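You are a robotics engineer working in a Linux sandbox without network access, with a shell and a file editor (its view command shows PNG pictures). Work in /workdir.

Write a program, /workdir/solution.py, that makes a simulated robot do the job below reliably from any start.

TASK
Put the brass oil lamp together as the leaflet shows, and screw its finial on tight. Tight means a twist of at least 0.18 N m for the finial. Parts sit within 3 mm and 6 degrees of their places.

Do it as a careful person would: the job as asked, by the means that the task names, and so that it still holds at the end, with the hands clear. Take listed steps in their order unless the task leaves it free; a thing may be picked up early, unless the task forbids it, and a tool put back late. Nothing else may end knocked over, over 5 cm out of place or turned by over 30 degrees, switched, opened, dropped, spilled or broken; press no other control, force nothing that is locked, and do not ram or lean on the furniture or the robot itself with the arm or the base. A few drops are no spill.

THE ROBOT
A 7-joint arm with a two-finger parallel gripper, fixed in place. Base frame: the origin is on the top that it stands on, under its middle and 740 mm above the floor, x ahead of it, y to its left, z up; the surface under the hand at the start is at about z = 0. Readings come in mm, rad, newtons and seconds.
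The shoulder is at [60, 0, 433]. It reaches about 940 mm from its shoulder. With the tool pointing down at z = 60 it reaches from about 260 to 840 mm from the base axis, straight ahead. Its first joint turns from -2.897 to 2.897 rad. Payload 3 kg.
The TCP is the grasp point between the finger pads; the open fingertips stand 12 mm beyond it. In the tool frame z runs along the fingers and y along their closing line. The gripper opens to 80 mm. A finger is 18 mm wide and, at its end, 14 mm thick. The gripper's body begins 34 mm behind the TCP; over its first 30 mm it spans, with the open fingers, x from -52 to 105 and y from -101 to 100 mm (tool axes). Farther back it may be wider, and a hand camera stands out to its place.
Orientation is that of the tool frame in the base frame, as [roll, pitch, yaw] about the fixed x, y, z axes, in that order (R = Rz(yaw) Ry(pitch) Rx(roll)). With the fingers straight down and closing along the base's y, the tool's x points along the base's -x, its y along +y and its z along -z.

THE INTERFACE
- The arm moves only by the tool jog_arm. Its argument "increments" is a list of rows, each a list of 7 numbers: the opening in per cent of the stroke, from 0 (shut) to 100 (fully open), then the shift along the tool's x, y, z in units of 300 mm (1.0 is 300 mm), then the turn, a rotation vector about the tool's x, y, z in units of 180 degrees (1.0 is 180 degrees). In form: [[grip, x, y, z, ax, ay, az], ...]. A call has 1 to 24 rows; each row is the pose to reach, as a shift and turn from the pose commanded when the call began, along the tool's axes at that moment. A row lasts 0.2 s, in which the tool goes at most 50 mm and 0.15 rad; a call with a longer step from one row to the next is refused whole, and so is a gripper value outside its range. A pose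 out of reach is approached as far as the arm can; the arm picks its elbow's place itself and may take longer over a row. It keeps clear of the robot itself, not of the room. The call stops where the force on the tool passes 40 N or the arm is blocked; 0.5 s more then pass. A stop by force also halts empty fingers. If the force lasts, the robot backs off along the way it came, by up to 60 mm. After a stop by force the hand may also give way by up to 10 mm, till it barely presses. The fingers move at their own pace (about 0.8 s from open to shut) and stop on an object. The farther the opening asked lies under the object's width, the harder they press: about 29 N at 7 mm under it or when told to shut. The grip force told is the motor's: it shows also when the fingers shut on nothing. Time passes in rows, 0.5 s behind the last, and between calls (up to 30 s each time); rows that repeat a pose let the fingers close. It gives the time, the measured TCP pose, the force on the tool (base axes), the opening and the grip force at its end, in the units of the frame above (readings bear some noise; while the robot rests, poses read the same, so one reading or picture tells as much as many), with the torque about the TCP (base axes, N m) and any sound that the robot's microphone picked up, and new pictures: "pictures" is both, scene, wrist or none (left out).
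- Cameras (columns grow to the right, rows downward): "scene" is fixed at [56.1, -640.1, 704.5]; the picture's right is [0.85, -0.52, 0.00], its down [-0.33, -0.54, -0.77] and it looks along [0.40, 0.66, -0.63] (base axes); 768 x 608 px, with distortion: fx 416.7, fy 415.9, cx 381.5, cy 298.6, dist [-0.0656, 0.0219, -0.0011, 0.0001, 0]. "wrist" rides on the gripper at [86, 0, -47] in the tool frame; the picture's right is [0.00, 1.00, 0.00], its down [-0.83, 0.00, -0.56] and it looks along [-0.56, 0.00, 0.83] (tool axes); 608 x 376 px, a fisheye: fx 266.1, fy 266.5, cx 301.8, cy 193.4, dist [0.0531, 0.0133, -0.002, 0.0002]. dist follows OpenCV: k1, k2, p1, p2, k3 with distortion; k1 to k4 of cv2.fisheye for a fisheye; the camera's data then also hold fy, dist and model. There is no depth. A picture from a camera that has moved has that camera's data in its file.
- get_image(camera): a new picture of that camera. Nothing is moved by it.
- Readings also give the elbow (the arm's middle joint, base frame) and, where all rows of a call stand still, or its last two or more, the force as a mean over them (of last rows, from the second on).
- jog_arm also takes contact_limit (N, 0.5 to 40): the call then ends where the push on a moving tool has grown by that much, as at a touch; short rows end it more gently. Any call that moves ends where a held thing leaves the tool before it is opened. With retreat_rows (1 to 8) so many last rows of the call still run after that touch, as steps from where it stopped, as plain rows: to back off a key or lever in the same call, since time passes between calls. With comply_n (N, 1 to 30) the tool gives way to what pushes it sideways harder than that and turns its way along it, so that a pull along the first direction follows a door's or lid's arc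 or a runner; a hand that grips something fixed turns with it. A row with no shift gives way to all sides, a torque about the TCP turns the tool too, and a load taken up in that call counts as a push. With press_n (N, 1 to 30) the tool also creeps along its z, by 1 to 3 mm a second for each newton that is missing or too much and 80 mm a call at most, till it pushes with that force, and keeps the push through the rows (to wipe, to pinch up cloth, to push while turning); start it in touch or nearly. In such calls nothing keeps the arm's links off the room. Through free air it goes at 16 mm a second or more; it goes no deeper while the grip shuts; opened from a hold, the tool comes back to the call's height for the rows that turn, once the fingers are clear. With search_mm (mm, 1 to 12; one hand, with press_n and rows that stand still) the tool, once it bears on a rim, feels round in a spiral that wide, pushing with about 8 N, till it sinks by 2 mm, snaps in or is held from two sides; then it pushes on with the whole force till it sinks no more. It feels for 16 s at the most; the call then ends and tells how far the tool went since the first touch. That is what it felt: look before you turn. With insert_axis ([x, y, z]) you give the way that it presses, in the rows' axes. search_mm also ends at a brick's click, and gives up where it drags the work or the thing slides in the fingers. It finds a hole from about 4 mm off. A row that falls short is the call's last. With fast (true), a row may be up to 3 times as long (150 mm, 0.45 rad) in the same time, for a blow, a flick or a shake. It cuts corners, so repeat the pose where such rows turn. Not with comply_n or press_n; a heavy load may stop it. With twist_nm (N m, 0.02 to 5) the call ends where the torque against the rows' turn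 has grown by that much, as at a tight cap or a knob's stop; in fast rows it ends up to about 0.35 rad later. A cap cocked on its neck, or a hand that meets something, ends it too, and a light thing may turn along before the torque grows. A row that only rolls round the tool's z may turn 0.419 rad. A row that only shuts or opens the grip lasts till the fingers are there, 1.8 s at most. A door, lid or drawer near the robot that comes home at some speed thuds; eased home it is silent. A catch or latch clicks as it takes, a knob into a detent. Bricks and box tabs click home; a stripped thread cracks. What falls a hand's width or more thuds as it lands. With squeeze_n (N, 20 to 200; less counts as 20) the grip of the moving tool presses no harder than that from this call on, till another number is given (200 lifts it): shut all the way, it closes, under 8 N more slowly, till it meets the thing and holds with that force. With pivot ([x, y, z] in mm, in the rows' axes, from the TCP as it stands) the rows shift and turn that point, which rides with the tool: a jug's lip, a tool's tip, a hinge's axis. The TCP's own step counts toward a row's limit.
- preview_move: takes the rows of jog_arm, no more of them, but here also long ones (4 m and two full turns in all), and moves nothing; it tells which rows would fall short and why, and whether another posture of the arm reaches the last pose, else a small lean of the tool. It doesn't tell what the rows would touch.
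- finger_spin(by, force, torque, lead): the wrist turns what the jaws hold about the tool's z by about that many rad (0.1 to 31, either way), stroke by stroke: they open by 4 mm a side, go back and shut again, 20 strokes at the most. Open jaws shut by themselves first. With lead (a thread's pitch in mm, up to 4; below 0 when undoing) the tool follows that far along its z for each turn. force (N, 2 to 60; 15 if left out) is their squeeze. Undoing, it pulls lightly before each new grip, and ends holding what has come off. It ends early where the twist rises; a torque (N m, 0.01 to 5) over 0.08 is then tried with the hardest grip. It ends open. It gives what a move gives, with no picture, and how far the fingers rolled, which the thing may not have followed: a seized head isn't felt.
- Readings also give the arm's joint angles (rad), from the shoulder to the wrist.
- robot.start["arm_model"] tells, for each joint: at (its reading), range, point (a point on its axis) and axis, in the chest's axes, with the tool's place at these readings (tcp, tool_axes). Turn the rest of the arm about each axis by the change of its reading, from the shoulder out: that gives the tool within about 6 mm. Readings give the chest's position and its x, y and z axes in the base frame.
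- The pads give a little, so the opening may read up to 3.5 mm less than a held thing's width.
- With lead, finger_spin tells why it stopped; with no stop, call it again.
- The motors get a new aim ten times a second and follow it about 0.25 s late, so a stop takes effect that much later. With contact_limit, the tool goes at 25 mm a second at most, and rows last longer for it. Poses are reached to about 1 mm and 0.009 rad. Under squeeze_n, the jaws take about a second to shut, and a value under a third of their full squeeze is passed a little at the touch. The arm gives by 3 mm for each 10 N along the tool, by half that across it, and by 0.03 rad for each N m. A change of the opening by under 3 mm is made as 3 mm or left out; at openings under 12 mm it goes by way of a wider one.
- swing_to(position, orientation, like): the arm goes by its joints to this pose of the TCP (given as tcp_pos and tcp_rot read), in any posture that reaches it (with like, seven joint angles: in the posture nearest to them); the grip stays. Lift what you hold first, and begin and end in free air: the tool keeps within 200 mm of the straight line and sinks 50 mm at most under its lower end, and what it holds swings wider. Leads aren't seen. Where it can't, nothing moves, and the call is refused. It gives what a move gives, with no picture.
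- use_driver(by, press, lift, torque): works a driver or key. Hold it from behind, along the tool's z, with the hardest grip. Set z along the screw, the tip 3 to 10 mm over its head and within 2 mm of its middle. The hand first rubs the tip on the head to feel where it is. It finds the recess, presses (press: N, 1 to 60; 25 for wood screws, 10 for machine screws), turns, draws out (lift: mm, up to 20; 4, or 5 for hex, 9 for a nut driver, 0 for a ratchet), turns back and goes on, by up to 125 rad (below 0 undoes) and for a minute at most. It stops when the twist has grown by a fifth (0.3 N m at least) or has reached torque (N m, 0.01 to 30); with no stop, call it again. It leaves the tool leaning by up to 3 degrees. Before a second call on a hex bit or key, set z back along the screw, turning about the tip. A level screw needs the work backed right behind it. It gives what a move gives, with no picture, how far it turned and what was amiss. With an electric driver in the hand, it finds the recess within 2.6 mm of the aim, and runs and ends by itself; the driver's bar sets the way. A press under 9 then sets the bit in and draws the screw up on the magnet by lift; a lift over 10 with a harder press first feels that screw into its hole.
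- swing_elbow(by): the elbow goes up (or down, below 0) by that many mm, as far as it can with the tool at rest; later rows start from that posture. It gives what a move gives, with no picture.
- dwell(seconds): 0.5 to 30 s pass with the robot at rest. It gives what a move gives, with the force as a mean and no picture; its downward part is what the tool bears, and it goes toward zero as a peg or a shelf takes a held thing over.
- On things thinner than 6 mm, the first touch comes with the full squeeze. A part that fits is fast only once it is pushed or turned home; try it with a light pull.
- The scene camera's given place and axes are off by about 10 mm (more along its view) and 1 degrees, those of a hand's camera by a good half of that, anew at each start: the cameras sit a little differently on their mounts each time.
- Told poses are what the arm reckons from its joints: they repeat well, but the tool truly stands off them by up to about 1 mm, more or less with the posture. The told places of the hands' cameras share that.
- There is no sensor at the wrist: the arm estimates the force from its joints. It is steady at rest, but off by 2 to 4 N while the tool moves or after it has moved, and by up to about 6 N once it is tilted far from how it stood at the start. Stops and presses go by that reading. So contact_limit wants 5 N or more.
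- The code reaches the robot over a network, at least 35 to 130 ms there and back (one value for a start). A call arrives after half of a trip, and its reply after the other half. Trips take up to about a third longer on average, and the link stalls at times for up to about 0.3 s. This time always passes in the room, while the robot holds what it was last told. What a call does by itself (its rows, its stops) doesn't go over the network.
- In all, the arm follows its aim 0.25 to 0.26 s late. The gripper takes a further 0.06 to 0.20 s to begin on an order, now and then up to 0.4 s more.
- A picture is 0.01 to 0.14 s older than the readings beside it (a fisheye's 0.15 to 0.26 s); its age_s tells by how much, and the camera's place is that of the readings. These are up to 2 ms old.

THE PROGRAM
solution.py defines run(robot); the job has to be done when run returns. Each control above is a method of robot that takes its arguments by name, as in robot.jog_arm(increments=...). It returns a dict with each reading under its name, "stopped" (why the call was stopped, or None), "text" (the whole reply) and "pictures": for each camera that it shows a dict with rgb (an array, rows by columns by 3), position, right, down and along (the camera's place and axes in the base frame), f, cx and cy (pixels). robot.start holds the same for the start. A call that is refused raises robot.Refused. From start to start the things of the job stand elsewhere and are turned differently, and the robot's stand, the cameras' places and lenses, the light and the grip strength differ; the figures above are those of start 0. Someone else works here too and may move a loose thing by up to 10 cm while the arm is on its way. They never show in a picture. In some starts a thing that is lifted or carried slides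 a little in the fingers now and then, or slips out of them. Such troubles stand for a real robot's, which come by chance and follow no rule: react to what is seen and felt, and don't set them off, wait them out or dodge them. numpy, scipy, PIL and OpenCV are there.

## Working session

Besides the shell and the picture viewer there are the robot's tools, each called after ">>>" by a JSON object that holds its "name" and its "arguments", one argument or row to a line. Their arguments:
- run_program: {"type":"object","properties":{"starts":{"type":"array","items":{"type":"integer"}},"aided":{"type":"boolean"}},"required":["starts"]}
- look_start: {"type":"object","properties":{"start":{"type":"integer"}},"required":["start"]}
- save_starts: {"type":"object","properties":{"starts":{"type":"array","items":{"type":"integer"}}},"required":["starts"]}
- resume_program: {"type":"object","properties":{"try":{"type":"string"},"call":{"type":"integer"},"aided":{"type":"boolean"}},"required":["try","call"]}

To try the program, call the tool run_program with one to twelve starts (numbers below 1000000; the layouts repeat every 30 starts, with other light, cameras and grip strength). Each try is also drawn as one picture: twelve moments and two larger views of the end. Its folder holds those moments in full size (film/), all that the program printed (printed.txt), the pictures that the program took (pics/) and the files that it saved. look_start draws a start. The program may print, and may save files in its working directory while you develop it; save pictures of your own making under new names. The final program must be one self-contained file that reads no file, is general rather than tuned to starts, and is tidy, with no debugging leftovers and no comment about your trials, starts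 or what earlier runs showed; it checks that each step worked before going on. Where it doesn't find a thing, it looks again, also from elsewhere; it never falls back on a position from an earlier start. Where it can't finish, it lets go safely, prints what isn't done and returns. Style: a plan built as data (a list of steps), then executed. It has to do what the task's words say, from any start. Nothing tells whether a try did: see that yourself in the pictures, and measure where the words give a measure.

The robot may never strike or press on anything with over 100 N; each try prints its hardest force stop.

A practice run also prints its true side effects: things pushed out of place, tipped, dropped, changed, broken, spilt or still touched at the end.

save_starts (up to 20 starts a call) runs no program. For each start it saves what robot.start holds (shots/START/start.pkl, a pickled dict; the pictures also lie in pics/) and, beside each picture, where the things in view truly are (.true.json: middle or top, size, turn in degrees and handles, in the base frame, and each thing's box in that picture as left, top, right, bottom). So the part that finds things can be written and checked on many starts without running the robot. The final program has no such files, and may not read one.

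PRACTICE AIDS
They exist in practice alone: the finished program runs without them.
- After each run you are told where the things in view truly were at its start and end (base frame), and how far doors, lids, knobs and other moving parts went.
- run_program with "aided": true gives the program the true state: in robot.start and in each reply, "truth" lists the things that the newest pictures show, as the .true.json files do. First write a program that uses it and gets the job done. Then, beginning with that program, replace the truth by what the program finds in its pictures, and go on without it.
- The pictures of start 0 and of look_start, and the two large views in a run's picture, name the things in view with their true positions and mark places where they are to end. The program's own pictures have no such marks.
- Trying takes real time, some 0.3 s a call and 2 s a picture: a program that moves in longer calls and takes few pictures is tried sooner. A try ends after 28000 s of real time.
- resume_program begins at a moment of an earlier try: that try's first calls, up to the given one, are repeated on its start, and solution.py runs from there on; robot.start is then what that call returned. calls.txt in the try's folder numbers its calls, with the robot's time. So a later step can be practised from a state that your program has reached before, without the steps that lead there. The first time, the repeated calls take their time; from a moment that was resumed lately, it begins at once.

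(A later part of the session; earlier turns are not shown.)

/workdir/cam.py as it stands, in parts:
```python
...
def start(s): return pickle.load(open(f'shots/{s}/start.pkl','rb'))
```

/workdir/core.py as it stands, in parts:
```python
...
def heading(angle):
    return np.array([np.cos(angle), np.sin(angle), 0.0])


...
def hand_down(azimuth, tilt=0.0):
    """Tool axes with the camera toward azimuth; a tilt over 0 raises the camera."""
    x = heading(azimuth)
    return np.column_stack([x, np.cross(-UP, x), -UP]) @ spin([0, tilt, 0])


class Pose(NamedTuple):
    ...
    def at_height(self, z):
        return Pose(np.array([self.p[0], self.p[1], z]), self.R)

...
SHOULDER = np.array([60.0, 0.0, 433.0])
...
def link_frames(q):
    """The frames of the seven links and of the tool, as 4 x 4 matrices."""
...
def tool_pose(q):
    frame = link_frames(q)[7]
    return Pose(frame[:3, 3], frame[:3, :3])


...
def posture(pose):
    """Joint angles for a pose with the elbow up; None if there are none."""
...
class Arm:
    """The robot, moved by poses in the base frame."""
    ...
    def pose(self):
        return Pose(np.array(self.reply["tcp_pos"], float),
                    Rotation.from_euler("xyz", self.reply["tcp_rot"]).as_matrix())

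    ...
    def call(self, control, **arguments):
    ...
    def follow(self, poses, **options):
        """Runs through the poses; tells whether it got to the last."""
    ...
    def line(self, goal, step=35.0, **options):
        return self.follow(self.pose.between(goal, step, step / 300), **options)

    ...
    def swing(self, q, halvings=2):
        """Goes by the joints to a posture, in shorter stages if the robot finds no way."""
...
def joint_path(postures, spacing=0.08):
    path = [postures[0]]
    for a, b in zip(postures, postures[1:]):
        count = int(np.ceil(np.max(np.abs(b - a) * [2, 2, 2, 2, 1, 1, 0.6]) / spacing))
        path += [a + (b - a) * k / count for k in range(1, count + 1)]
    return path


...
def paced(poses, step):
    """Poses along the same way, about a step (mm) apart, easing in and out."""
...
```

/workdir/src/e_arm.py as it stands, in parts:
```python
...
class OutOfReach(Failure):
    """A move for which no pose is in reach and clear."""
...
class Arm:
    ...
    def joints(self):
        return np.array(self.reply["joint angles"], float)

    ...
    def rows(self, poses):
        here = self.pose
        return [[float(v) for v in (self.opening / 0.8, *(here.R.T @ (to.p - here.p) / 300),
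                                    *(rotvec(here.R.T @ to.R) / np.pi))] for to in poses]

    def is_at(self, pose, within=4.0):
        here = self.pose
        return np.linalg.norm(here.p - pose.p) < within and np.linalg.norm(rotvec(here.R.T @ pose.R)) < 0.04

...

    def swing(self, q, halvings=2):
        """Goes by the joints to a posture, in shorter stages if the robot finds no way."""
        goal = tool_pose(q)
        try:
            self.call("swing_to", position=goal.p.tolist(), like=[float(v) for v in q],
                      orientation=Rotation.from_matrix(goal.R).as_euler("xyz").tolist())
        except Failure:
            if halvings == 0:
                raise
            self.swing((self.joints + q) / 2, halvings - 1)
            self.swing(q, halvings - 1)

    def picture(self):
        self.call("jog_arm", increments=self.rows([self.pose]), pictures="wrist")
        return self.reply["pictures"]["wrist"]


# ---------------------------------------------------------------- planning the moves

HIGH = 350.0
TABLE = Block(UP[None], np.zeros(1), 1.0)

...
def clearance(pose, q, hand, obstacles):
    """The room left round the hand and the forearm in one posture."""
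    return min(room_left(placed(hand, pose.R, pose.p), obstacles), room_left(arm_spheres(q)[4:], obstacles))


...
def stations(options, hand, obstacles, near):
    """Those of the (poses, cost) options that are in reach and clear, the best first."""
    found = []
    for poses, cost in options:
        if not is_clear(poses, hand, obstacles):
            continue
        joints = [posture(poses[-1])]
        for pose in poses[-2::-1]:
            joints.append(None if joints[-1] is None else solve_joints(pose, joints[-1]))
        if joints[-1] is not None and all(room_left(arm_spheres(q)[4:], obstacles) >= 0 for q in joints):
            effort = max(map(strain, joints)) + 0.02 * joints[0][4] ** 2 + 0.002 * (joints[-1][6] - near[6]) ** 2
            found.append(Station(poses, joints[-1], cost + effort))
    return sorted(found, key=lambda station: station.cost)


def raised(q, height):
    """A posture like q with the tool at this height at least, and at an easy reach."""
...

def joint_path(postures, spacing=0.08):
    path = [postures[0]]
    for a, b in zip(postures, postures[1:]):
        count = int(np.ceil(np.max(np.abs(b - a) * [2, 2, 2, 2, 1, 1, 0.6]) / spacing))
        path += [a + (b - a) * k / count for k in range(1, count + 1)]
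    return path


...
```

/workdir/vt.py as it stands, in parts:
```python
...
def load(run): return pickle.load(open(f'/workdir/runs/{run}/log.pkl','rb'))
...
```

```bash
cd /workdir && cat > tmp/exp_b.py <<'E'


def run(robot):
    import pickle
    np.set_printoptions(suppress=True, linewidth=200, precision=2)
    arm=Arm(robot);log=[]
    arm.line(arm.pose.at_height(400))
    def P(b,r,z,turn,tilt): return Pose(SHOULDER+r*heading(b),hand_down(b+np.pi+turn,tilt)).at_height(z)
    seq=[P(0.9,400,380,0,0.25),P(0.4,480,330,2.8,-0.35),P(0.9,560,330,-1,0.72),P(0.4,350,330,0,0.72),P(0.4,450,330,2.8,-0.35),P(1.2,350,330,-1.5,0.72),P(0.4,600,330,0,0.3)]
    for mode in ('jog','jog+elbow','swing'):
        print(mode)
        for g in seq:
            q=posture(g)
            if q is None: print('none');continue
            t=arm.reply['time'];q0=arm.joints
            try:
                if mode=='swing': arm.swing(q,0)
                else:
                    poses=paced([arm.pose]+[tool_pose(x) for x in joint_path([arm.joints,q])[1:]],40);arm.follow(poses);log.append((q0,poses,arm.joints))
            except Failure as e: print(e)
            print(' plan',q,'got',arm.joints,'%.1f s'%(arm.reply['time']-t),arm.reply['stopped'],'elbow',np.array(arm.reply['elbow'])-link_frames(q)[3,:3,3])
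            if mode=='jog+elbow':
                t=arm.reply['time'];arm.call('swing_elbow',by=200);print('       elbow',arm.joints,'%.1f s'%(arm.reply['time']-t),np.array(arm.reply['elbow'])-link_frames(q)[3,:3,3])
    pickle.dump([(a,[(p.p,p.R) for p in b],c) for a,b,c in log],open('log.pkl','wb'))
E
cat core.py tmp/exp_b.py > solution.py
```

```text
(no output)
```

>>> {"name": "run_program", "arguments": {
  "starts": [13],
  "aided": true
}}

```text
start 13: the program ran to its end; ended at 102 s after 33 calls; force stops 0; side effects: none; picture: runs/022_start13/film.png
truly, at the start (base frame, mm): lamp foot middle [385.0, 160.0, 103.0], turned 104.0 degrees; bell piece middle [292.0, 46.0, 9.0], turned -132.0 degrees; vase piece middle [544.0, 333.0, 15.0], turned 83.0 degrees; disc piece middle [358.0, -18.0, 6.0], turned -153.0 degrees; spool piece middle [661.0, 253.0, 12.0], turned 114.0 degrees; large oil dish middle [219.0, -175.0, 13.0], turned -124.0 degrees; ball piece middle [522.0, 432.0, 10.0], turned -142.0 degrees; small oil dish middle [595.0, 149.0, 11.0], turned 116.0 degrees; cone piece middle [461.0, 49.0, 6.0], turned -167.0 degrees; finial middle [676.0, 186.0, 14.0], turned -41.0 degrees
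truly, at the end (base frame, mm): lamp foot middle [385.0, 160.0, 103.0], turned 104.0 degrees; bell piece middle [292.0, 46.0, 9.0], turned -132.0 degrees; vase piece middle [544.0, 333.0, 15.0], turned 83.0 degrees; disc piece middle [358.0, -18.0, 6.0], turned -153.0 degrees; spool piece middle [661.0, 253.0, 12.0], turned 114.0 degrees; large oil dish middle [219.0, -175.0, 13.0], turned -124.0 degrees; ball piece middle [522.0, 432.0, 10.0], turned -142.0 degrees; small oil dish middle [595.0, 149.0, 11.0], turned 116.0 degrees; cone piece middle [461.0, 49.0, 6.0], turned -167.0 degrees; finial middle [676.0, 186.0, 14.0], turned -41.0 degrees; leaflet middle [645.0, -61.0, 133.0], turned -134.0 degrees
] 3.5 s None elbow [-5.71 11.27  0.43]
jog+elbow
 plan [ 0.9  -0.24 -0.    2.43 -0.    1.2  -0.  ] got [ 0.83 -0.23  0.07  2.43  0.02  1.19 -0.01] 2.8 s None elbow [-2.82  4.28  0.47]
       elbow [ 0.83 -0.23  0.06  2.43  0.02  1.2  -0.01] 1.0 s [-2.82  4.28  0.47]
 plan [ 0.27  0.11  0.1   2.16  0.1   1.21 -2.89] got [ 0.6   0.11 -0.24  2.16  0.14  1.21 -2.91] 4.7 s None elbow [-4.85 10.33  0.38]
       elbow [ 0.6   0.11 -0.24  2.16  0.14  1.21 -2.91] 0.9 s [-4.85 10.33  0.38]
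 plan [0.39 0.46 0.39 1.76 0.37 1.45 0.74] got [ 1.02  0.46 -0.35  1.74  0.62  1.57  0.56] 6.9 s None elbow [-48.03  56.88  -0.38]
       elbow [ 1.02  0.46 -0.35  1.74  0.62  1.57  0.56] 1.0 s [-48.13  55.88  -0.18]
 plan [0.4  0.01 0.   2.32 0.   1.53 0.  ] got [ 0.85  0.01 -0.45  2.33 -0.    1.53 -0.  ] 2.6 s None elbow [-1.5   0.95  0.6 ]
       elbow [ 0.85  0.01 -0.45  2.32 -0.    1.53 -0.  ] 1.0 s [-1.5   0.95  0.6 ]
 plan [ 0.26  0.03  0.1   2.26  0.11  1.18 -2.9 ] got [ 0.74  0.03 -0.38  2.26  0.12  1.19 -2.91] 5.5 s None elbow [-1.67  4.32 -0.41]
       elbow [ 0.74  0.03 -0.38  2.26  0.12  1.19 -2.91] 0.9 s [-1.67  4.32 -0.41]
 plan [ 0.24 -0.34  0.65  2.67  0.88  1.3   0.63] got [ 0.85 -0.27  0.05  2.68  0.74  1.17  0.73] 7.3 s None elbow [ 47.45 -40.54   7.15]
       elbow [ 0.85 -0.27  0.05  2.68  0.74  1.17  0.73] 0.9 s [ 47.45 -40.54   7.15]
 plan [ 0.4   0.43 -0.    1.69  0.    1.32  0.  ] got [ 0.57  0.43 -0.2   1.7   0.08  1.31 -0.05] 3.5 s None elbow [-8.81 16.47  0.53]
       elbow [ 0.57  0.43 -0.2   1.7   0.08  1.31 -0.05] 1.0 s [-8.81 16.47  0.53]
swing
 plan [ 0.9  -0.24 -0.    2.43 -0.    1.2  -0.  ] got [ 0.87 -0.24  0.03  2.44  0.01  1.19 -0.01] 2.0 s None elbow [-1.92  1.18  0.37]
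 plan [ 0.27  0.11  0.1   2.16  0.1   1.21 -2.89] got [ 0.28  0.11  0.09  2.16  0.1   1.21 -2.88] 4.7 s None elbow [0.15 0.33 0.18]
 plan [0.39 0.46 0.39 1.76 0.37 1.45 0.74] got [0.41 0.46 0.36 1.76 0.38 1.45 0.73] 5.7 s None elbow [-2.33  1.58  0.72]
 plan [0.4  0.01 0.   2.32 0.   1.53 0.  ] got [ 0.35  0.01  0.05  2.32 -0.    1.53 -0.  ] 1.9 s None elbow [ 0.6  -0.25 -0.5 ]
 plan [ 0.26  0.03  0.1   2.26  0.11  1.18 -2.9 ] got [ 0.29  0.03  0.07  2.26  0.11  1.19 -2.9 ] 4.7 s None elbow [ 0.23  0.52 -0.41]
 plan [ 0.24 -0.34  0.65  2.67  0.88  1.3   0.63] got [ 0.28 -0.33  0.61  2.67  0.87  1.28  0.63] 5.6 s None elbow [ 3.15 -3.44  1.35]
 plan [ 0.4   0.43 -0.    1.69  0.    1.32  0.  ] got [ 0.39  0.43  0.01  1.69 -0.    1.32 -0.  ] 2.6 s None elbow [ 0.19 -0.83  0.43]
```

```bash
cd /workdir && for r in 009_start12 010_start12 011_start12 013_start13 014_start13 015_start13 016_start13 017_start13 018_start13; do echo "== $r"; grep -i -h "spin\|twist\|slip" runs/$r/printed.txt | cut -c1-260 | tail -6; done; grep -n "finger_spin" runs/01[3-8]*/solution.py | cut -c1-200
```

```text
== 009_start12
== 010_start12
== 011_start12
== 013_start13
END it slipped out
== 014_start13
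stopped: the twist at the wrist rose to the torque asked for
== 015_start13
== 016_start13
== 017_start13
== 018_start13
runs/013_start13/solution.py:672:            r=arm.call('finger_spin',by=20,lead=1.0,force=15,torque=0.3);print(r['text'])
runs/014_start13/solution.py:673:            r=arm.call('finger_spin',by=20,lead=1.0,force=15,torque=0.3);print(r['text'])
runs/015_start13/solution.py:673:            r=arm.call('finger_spin',by=20,lead=1.0,force=15,torque=0.3);print(r['text'])
runs/016_start13/solution.py:673:            r=arm.call('finger_spin',by=20,lead=1.0,force=15,torque=0.3);print(r['text'])
runs/017_start13/solution.py:673:            r=arm.call('finger_spin',by=20,lead=1.0,force=15,torque=0.3);print(r['text'])
runs/017_start13/solution.py:717:            r=arm.call('finger_spin',by=3,torque=t);print([l for l in r['text'].split('\n') if l.startswith(('fingers','strokes','stopped','heard'))]);arm.opening=arm.
runs/018_start13/solution.py:673:            r=arm.call('finger_spin',by=20,lead=1.0,force=15,torque=0.3);print(r['text'])
```

```bash
cd /workdir && grep -v "^chest\|^elbow\|^joint\|^tcp_rot\|^stops" runs/014_start13/printed.txt | cut -c1-220 | tail -42; for r in 015 016 017 018; do echo == $r; tail -25 runs/${r}_start13/printed.txt | cut -c1-200; done | head -120
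```

```text
shut finial tilt -0.53 [ 0.4 -0.3 -0.3] | t 422.4 q [-0.2  1.   0.5  2.   0.2  0.4 -2.1] gap 26.2  
lifted [([556.0, 211.0, 69.0], 90)] [555.3 211.8  70. ] | t 426.5 q [-0.3  0.8  0.5  2.1  0.2  0.5 -2.1] gap 26.2  
  options 11 [0.04, 0.05, 0.07]
turned 0.93 [([543.0, 240.0, 76.0], 7)] | t 437.7 q [ 0.7  1.  -0.   1.6 -0.7  1.3 -0.4] gap 26.2  
set True [ 0.60996893 -0.29104611 -2.56065418] [([544.0, 239.0, 23.0], 7)] [-0.5, 0.2, 1.1] | t 442.9 q [ 0.7  1.1 -0.   1.5 -0.7  1.3 -0.4] gap 26.2  
stood [([544.0, 242.0, 22.0], 0)] | t 447.2 q [ 0.8  1.1 -0.   1.5 -0.6  1.4 -0.4] gap 45.1  
  options 72 [0.0, 0.0, 0.0]
shut finial tilt -0.00 [-0.4 -0.3  0.2] | t 459.4 q [ 0.3  0.8  0.1  2.1 -0.3  0.2 -0.2] gap 26.4  
lifted [([545.0, 243.0, 86.0], 0)] [544.4 242.4  85.5] | t 463.6 q [ 0.3  0.7  0.1  2.2 -0.2  0.3 -0.2] gap 26.4  
  options 36 [0.22, 0.22, 0.22]
on thread False [  0.29612987  -0.33791014 201.8       ] [([384.0, 161.0, 224.0], 0)] [-2.1, 2.2, 0.2] | t 474.7 q [ 0.3 -0.1  0.1  2.8  0.   0.4  0.1] gap 26.4  
time: 536.5
tcp_pos: [384.6, 160.7, 216.6]
contact_force: [-0.4, 0.0, 0.9]
mean force: [-0.44, 0.04, 0.61]
moment: [0.05, 0.01, -0.12]
finger_gap: 41.6
finger_force: 0.0
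fingers rolled: 17.279
strokes: 7
spun [([384.0, 161.0, 221.0], 0)] {'name': 'finial', 'centre': [384.0, 161.0, 221.0], 'size': [27.0, 27.0, 44.0], 'yaw': 166.0, 'tilt': 0, 'foot_top_z': [199.0, 243.0]} 103.0 | t 537.3 q [ 0.2 -0.1  0.3  2.8  0.1  0.4  1
time: 599.4
tcp_pos: [384.2, 160.8, 212.9]
contact_force: [-1.6, -0.5, 1.1]
mean force: [-1.8, -0.65, 1.04]
moment: [0.12, -0.15, 0.18]
finger_gap: 41.6
finger_force: 0.0
fingers rolled: 15.708
strokes: 6
spun [([384.0, 161.0, 219.0], 0)] {'name': 'finial', 'centre': [384.0, 161.0, 219.0], 'size': [27.0, 27.0, 44.0], 'yaw': -15.0, 'tilt': 0, 'foot_top_z': [197.0, 241.0]} 103.0 | t 600.2 q [ 0.2 -0.1  0.3  2.8  0.1  0.3  1
time: 637.6
tcp_pos: [384.1, 160.9, 211.4]
contact_force: [-1.8, -1.2, 0.2]
mean force: [-1.72, -1.33, 0.22]
moment: [0.21, -0.27, -0.14]
finger_gap: 41.4
finger_force: 0.1
fingers rolled: 5.707
strokes: 4
stopped: the twist at the wrist rose to the torque asked for
spun [([384.0, 161.0, 218.0], 0)] {'name': 'finial', 'centre': [384.0, 161.0, 218.0], 'size': [27.0, 27.0, 44.0], 'yaw': 35.0, 'tilt': 0, 'foot_top_z': [196.0, 240.0]} 103.0 | t 638.5 q [ 0.2 -0.   0.3  2.8  0.   0.3  1.
== 015
open yaw 2.389 [0.22, -0.22, -0.06] 45.3 0.0 35.0 103.0 None
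shut yaw 2.389 [0.33, -0.15, -0.12] 26.2 26.2 35.0 103.0 None
[0.22, -0.19, 0.04] None 0 yaw 2.373 [0.31, -0.22, 0.04] 26.4 25.9 34.0 103.0 None
[0.23, -0.23, 0.04] None 1 yaw 2.353 [0.19, -0.32, 0.01] 26.4 26.1 34.0 103.0 None
[0.13, -0.29, 0.2] None 2 yaw 2.330 [0.17, -0.29, 0.06] 26.4 25.3 33.0 103.0 None
[0.1, -0.23, 0.17] None 3 yaw 2.314 [0.13, -0.19, 0.11] 26.4 25.8 32.0 103.0 None
[0.08, -0.21, 0.22] None 4 yaw 2.295 [0.07, -0.24, 0.16] 26.4 25.6 31.0 103.0 None
[0.1, -0.21, 0.23] None 5 yaw 2.272 [0.13, -0.22, 0.15] 26.4 26.1 30.0 103.0 None
[0.12, -0.12, 0.26] None 6 yaw 2.251 [0.15, -0.14, 0.07] 26.4 26.2 30.0 103.0 None
[0.06, -0.16, 0.18] None 7 yaw 2.236 [0.13, -0.08, 0.13] 26.4 26.1 29.0 103.0 None
[0.08, -0.11, 0.07] None 8 yaw 2.215 [0.08, -0.12, 0.03] 26.4 26.3 29.0 103.0 None
open yaw 2.206 [0.08, -0.12, -0.1] 45.3 0.0 29.0 103.0 None
  options 0 []
no way of reaching it
  options 28 [0.03, 0.03, 0.03]
75 [443.6 111.1 105.1]
  options 26 [0.0, 0.0, 0.0]
120 [460.8 174.6 149.9]
  options 26 [0.0, 0.0, 0.0]
165 [460.  174.3 194.3]
  options 24 [0.0, 0.0, 0.0]
210 [460. 174. 240.]
== 016
yaw 133 0.22 26.4 25.2 32.0 103.0  
yaw 127 0.27 26.4 26.1 27.0 103.0  
yaw 122 0.15 26.6 26.3 27.0 103.0  
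yaw 117 0.12 26.6 26.2 27.0 103.0  
yaw 111 -0.06 26.6 26.0 27.0 103.0  
yaw 106 0.05 26.4 26.2 26.0 103.0  
yaw 102 0.14 26.2 25.8 26.0 103.0  
yaw 96 0.21 26.4 25.9 26.0 103.0  
yaw 91 0.23 26.4 25.8 26.0 103.0  
yaw 86 0.1 26.4 26.2 25.0 103.0  
yaw 81 0.19 26.4 26.3 25.0 103.0  
yaw 76 0.19 26.4 25.8 25.0 103.0  
yaw 70 0.01 26.6 25.3 25.0 103.0  
yaw 65 0.04 26.4 25.7 24.0 103.0  
yaw 60 0.01 26.4 26.3 24.0 103.0  
yaw 55 0.11 26.4 25.9 24.0 103.0  
yaw 49 0.0 26.4 25.9 24.0 103.0  
yaw 44 0.0 26.4 26.5 24.0 103.0  
yaw 39 -0.2 26.2 25.6 24.0 103.0  
yaw 35 -0.02 26.4 25.6 24.0 103.0  
yaw 35 0.01 26.4 26.3 24.0 103.0  
yaw 35 -0.06 26.4 26.0 23.0 103.0  
yaw 35 -0.17 45.3 0.0 23.0 103.0  
yaw 35 -0.16 45.3 0.0 23.0 103.0  
yaw 35 -0.07 45.3 0.1 23.0 103.0  
== 017
nm 0.05 step 0.05 turned 0.05 0.01 45.3 0.1 35.0 103.0  stopped in row 3: the torque grew by the amount asked; the commanded p
nm 0.1 step 0.05 turned 0.60 -0.1 45.3 0.0 35.0 103.0  
nm 0.15 step 0.05 turned 0.60 -0.13 45.3 0.2 35.0 103.0  
nm 0.2 step 0.05 turned 0.13 -0.02 45.3 0.1 35.0 103.0  stopped in row 4: the torque grew by the amount asked; the commanded p
nm 0.25 step 0.05 turned 0.60 -0.07 45.3 0.0 35.0 103.0  
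nm 0.2 step 0.05 turned 0.02 -0.21 26.4 25.9 35.0 103.0  stopped in row 2: the torque grew by the amount asked; the commanded p
nm 0.25 step 0.05 turned 0.02 -0.13 26.4 26.5 35.0 103.0  stopped in row 2: the torque grew by the amount asked; the commanded p
nm 0.3 step 0.05 turned 0.33 -0.04 26.4 25.9 33.0 103.0  stopped in row 9: the torque grew by the amount asked; the commanded p
nm 0.35 step 0.05 turned 0.13 -0.12 26.4 25.9 33.0 103.0  stopped in row 4: the torque grew by the amount asked; the commanded p
nm 0.4 step 0.05 turned 0.59 0.13 26.6 26.5 31.0 103.0  
nm 0.5 step 0.05 turned 0.38 0.01 26.4 25.7 30.0 103.0  stopped in row 9: the torque grew by the amount asked; the commanded p
nm 0.6 step 0.05 turned 0.59 0.18 26.6 25.8 27.0 103.0  
nm 0.4 step 0.15 turned 0.52 -0.12 26.4 26.2 27.0 103.0  stopped in row 4: the torque grew by the amount asked; the commanded p
nm 0.5 step 0.15 turned 0.59 0.04 26.6 26.2 26.0 103.0  
nm 0.6 step 0.15 turned 0.59 0.19 26.6 25.8 25.0 103.0  
['fingers rolled: 3.002', 'strokes: 3']
23.0 102.0
['fingers rolled: 3.002', 'strokes: 2']
20.0 101.0
== 018
0 0.02 0.22 0.04 26.4 34.0 103.0
1 0.08 0.27 0.05 26.2 34.0 103.0
2 0.0 0.27 0.04 26.4 29.0 103.0
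3 0.01 -0.03 -0.19 26.6 29.0 103.0
4 -0.25 0.01 -0.04 26.4 29.0 103.0
5 -0.09 0.18 -0.05 26.4 28.0 103.0
6 -0.04 0.09 -0.1 26.4 28.0 103.0
7 -0.11 0.25 0.03 26.4 27.0 103.0
[-1.5, -1.4, 0.2] 26.4
[384.3, 161.2, 220.3] [-3.7, -2.0, 5.3] 26.4 25.6 None
[384.4, 161.2, 220.2] [-6.1, -3.5, 12.2] 26.4 25.9 None
[384.4, 161.3, 220.1] [-5.5, -6.0, 17.4] 26.4 26.3 None
[384.4, 161.9, 216.9] [-7.0, -1.1, 16.0] 26.4 26.4 None
[384.5, 161.9, 216.9] [-10.7, -0.3, 24.8] 26.4 26.0 None
[384.4, 162.0, 216.9] [-1.4, -2.7, 0.3] 26.4 26.4 stopped in row 2: the force on the tool passed its limit at 48 N (the readings are from after the stop); the commanded pose is now the measured one
```

```bash
cd /workdir && python - <<'E'
import pickle,numpy as np
for s in range(0,40,3):
    r=pickle.load(open(f'shots/{s}/start.pkl','rb'));print(s,r['chest position'],r['tcp_pos'],r['joint angles'])
E
cp -r src tmp/src_v1
python - <<'E'
import re
p='/workdir/src/e_arm.py';s=open(p).read()
old=s[s.index('    def swing(self'):s.index('    def picture(self')]
new='''    def swing(self, q, halvings=2):
        """Goes by the joints to a posture, in shorter stages if the robot asks for it; tells whether it got there."""
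        goal = tool_pose(q)
        try:
            self.call("swing_to", position=goal.p.tolist(), like=[float(v) for v in q],
                      orientation=Rotation.from_matrix(goal.R).as_euler("xyz").tolist())
        except Failure:
            if halvings == 0:
                raise
            return self.swing((self.joints + q) / 2, halvings - 1) and self.swing(q, halvings - 1)
        return not self.reply["stopped"] and self.is_at(goal, 8.0)

    def feel_for_hole(self):
        """Presses lightly downward and feels round in a spiral, till what is held sinks."""
        self.call("jog_arm", increments=self.rows([self.pose] * 3), pictures="none",
                  press_n=5, search_mm=4, insert_axis=(-self.pose.R[2]).tolist())

'''
s=s.replace(old,new)
old=s[s.index('def joint_path'):]
new='''def joint_line(a, b, spacing=0.08):
    """Closely spaced postures from one to another."""
    return np.linspace(a, b, int(np.ceil(np.max(np.abs(b - a) * [2, 2, 2, 2, 1, 1, 0.6]) / spacing)) + 1)


def stages(a, b):
    """Postures that lead on to b, so many that the tool keeps near a straight line from each to the next."""
    places = np.array([tool_pose(q).p for q in joint_line(a, b, 0.3)])
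    if len(places) < 2:
        return []
    bend = np.linalg.norm(places - np.linspace(places[0], places[-1], len(places)), axis=1).max()
    if bend < 140 and places[:, 2].min() > places[[0, -1], 2].min() - 30:
        return [b]
    return stages(a, (a + b) / 2) + stages((a + b) / 2, b)


def route(start, goal, hand, obstacles):
    """Postures that lead from one to another: the lowest clear way, else the one with most room."""
    ends = min(0.0, *(clearance(tool_pose(q), q, hand, obstacles) for q in (start, goal)))
    best, most = None, -12.0
    for heights in [(0, 0), (130, 130), (0, 280), (280, 0), (280, 280), (350, 350), (440, 440)]:
        vias = [raised(start, heights[0]), raised(goal, heights[1])]
        if any(q is None for q in vias):
            continue
        legs = list(zip([start, *vias], [*vias, goal]))
        room = min(clearance(tool_pose(q), q, hand, obstacles) for leg in legs for q in joint_line(*leg)) - ends
        if room > most:
            best, most = legs, room
        if room > -1:
            break
    if best is None:
        raise OutOfReach("no clear way leads there")
    return [q for leg in best for q in stages(*leg)]
'''
s=s.replace(old,new).replace("HIGH = 350.0\n","")
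s=s.replace("0.002 * (joints[-1][6] - near[6]) ** 2","0.005 * (joints[-1][6] - near[6]) ** 2")
open(p,'w').write(s)
E
```

```text
0 [-0.1, -0.1, 433.1] [301.4, 344.3, 260.0] [0.901, -0.059, 0.061, 2.658, 0.005, 0.543, 0.956]
3 [0.1, -0.1, 433.0] [-262.2, -454.8, 331.6] [-2.164, 0.148, -0.023, 2.154, 0.005, 0.84, -2.19]
6 [0.1, -0.1, 432.9] [481.2, 36.4, 327.2] [0.051, -0.215, 0.037, 2.608, 0.012, 0.75, 0.077]
9 [0.1, -0.0, 433.1] [255.0, 370.0, 266.6] [1.037, -0.082, 0.051, 2.663, 0.009, 0.56, 1.082]
12 [0.2, 0.3, 433.0] [484.0, -34.6, 305.0] [0.176, -0.164, -0.264, 2.618, -0.068, 0.682, -0.031]
15 [0.0, 0.0, 433.0] [482.4, 54.1, 286.4] [0.08, -0.115, 0.049, 2.63, 0.009, 0.625, 0.122]
18 [-0.1, 0.0, 433.0] [156.1, 515.1, 282.0] [1.367, 0.148, 0.019, 2.304, -0.005, 0.689, 1.391]
21 [-0.1, 0.1, 433.1] [447.2, 337.2, 330.9] [0.705, 0.031, 0.012, 2.311, 0.0, 0.799, 0.716]
24 [-0.1, 0.0, 433.0] [454.9, 326.4, 314.1] [0.691, 0.058, 0.0, 2.327, 0.0, 0.756, 0.691]
27 [0.0, -0.0, 433.2] [498.0, 252.0, 353.4] [0.513, -0.028, 0.009, 2.316, 0.0, 0.852, 0.522]
30 [0.2, 0.1, 433.1] [506.0, 240.6, 261.6] [0.489, 0.15, 0.005, 2.374, 0.0, 0.618, 0.496]
33 [-0.1, -0.1, 432.9] [396.9, -337.1, 269.7] [-0.775, 0.058, -0.01, 2.473, 0.002, 0.611, -0.785]
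36 [-0.0, -0.2, 433.0] [511.5, 193.2, 317.9] [0.382, -0.005, 0.021, 2.396, 0.0, 0.749, 0.405]
39 [0.2, 0.1, 433.1] [32.1, 548.7, 329.4] [1.759, 0.131, -0.14, 2.183, 0.024, 0.827, 1.604]
```

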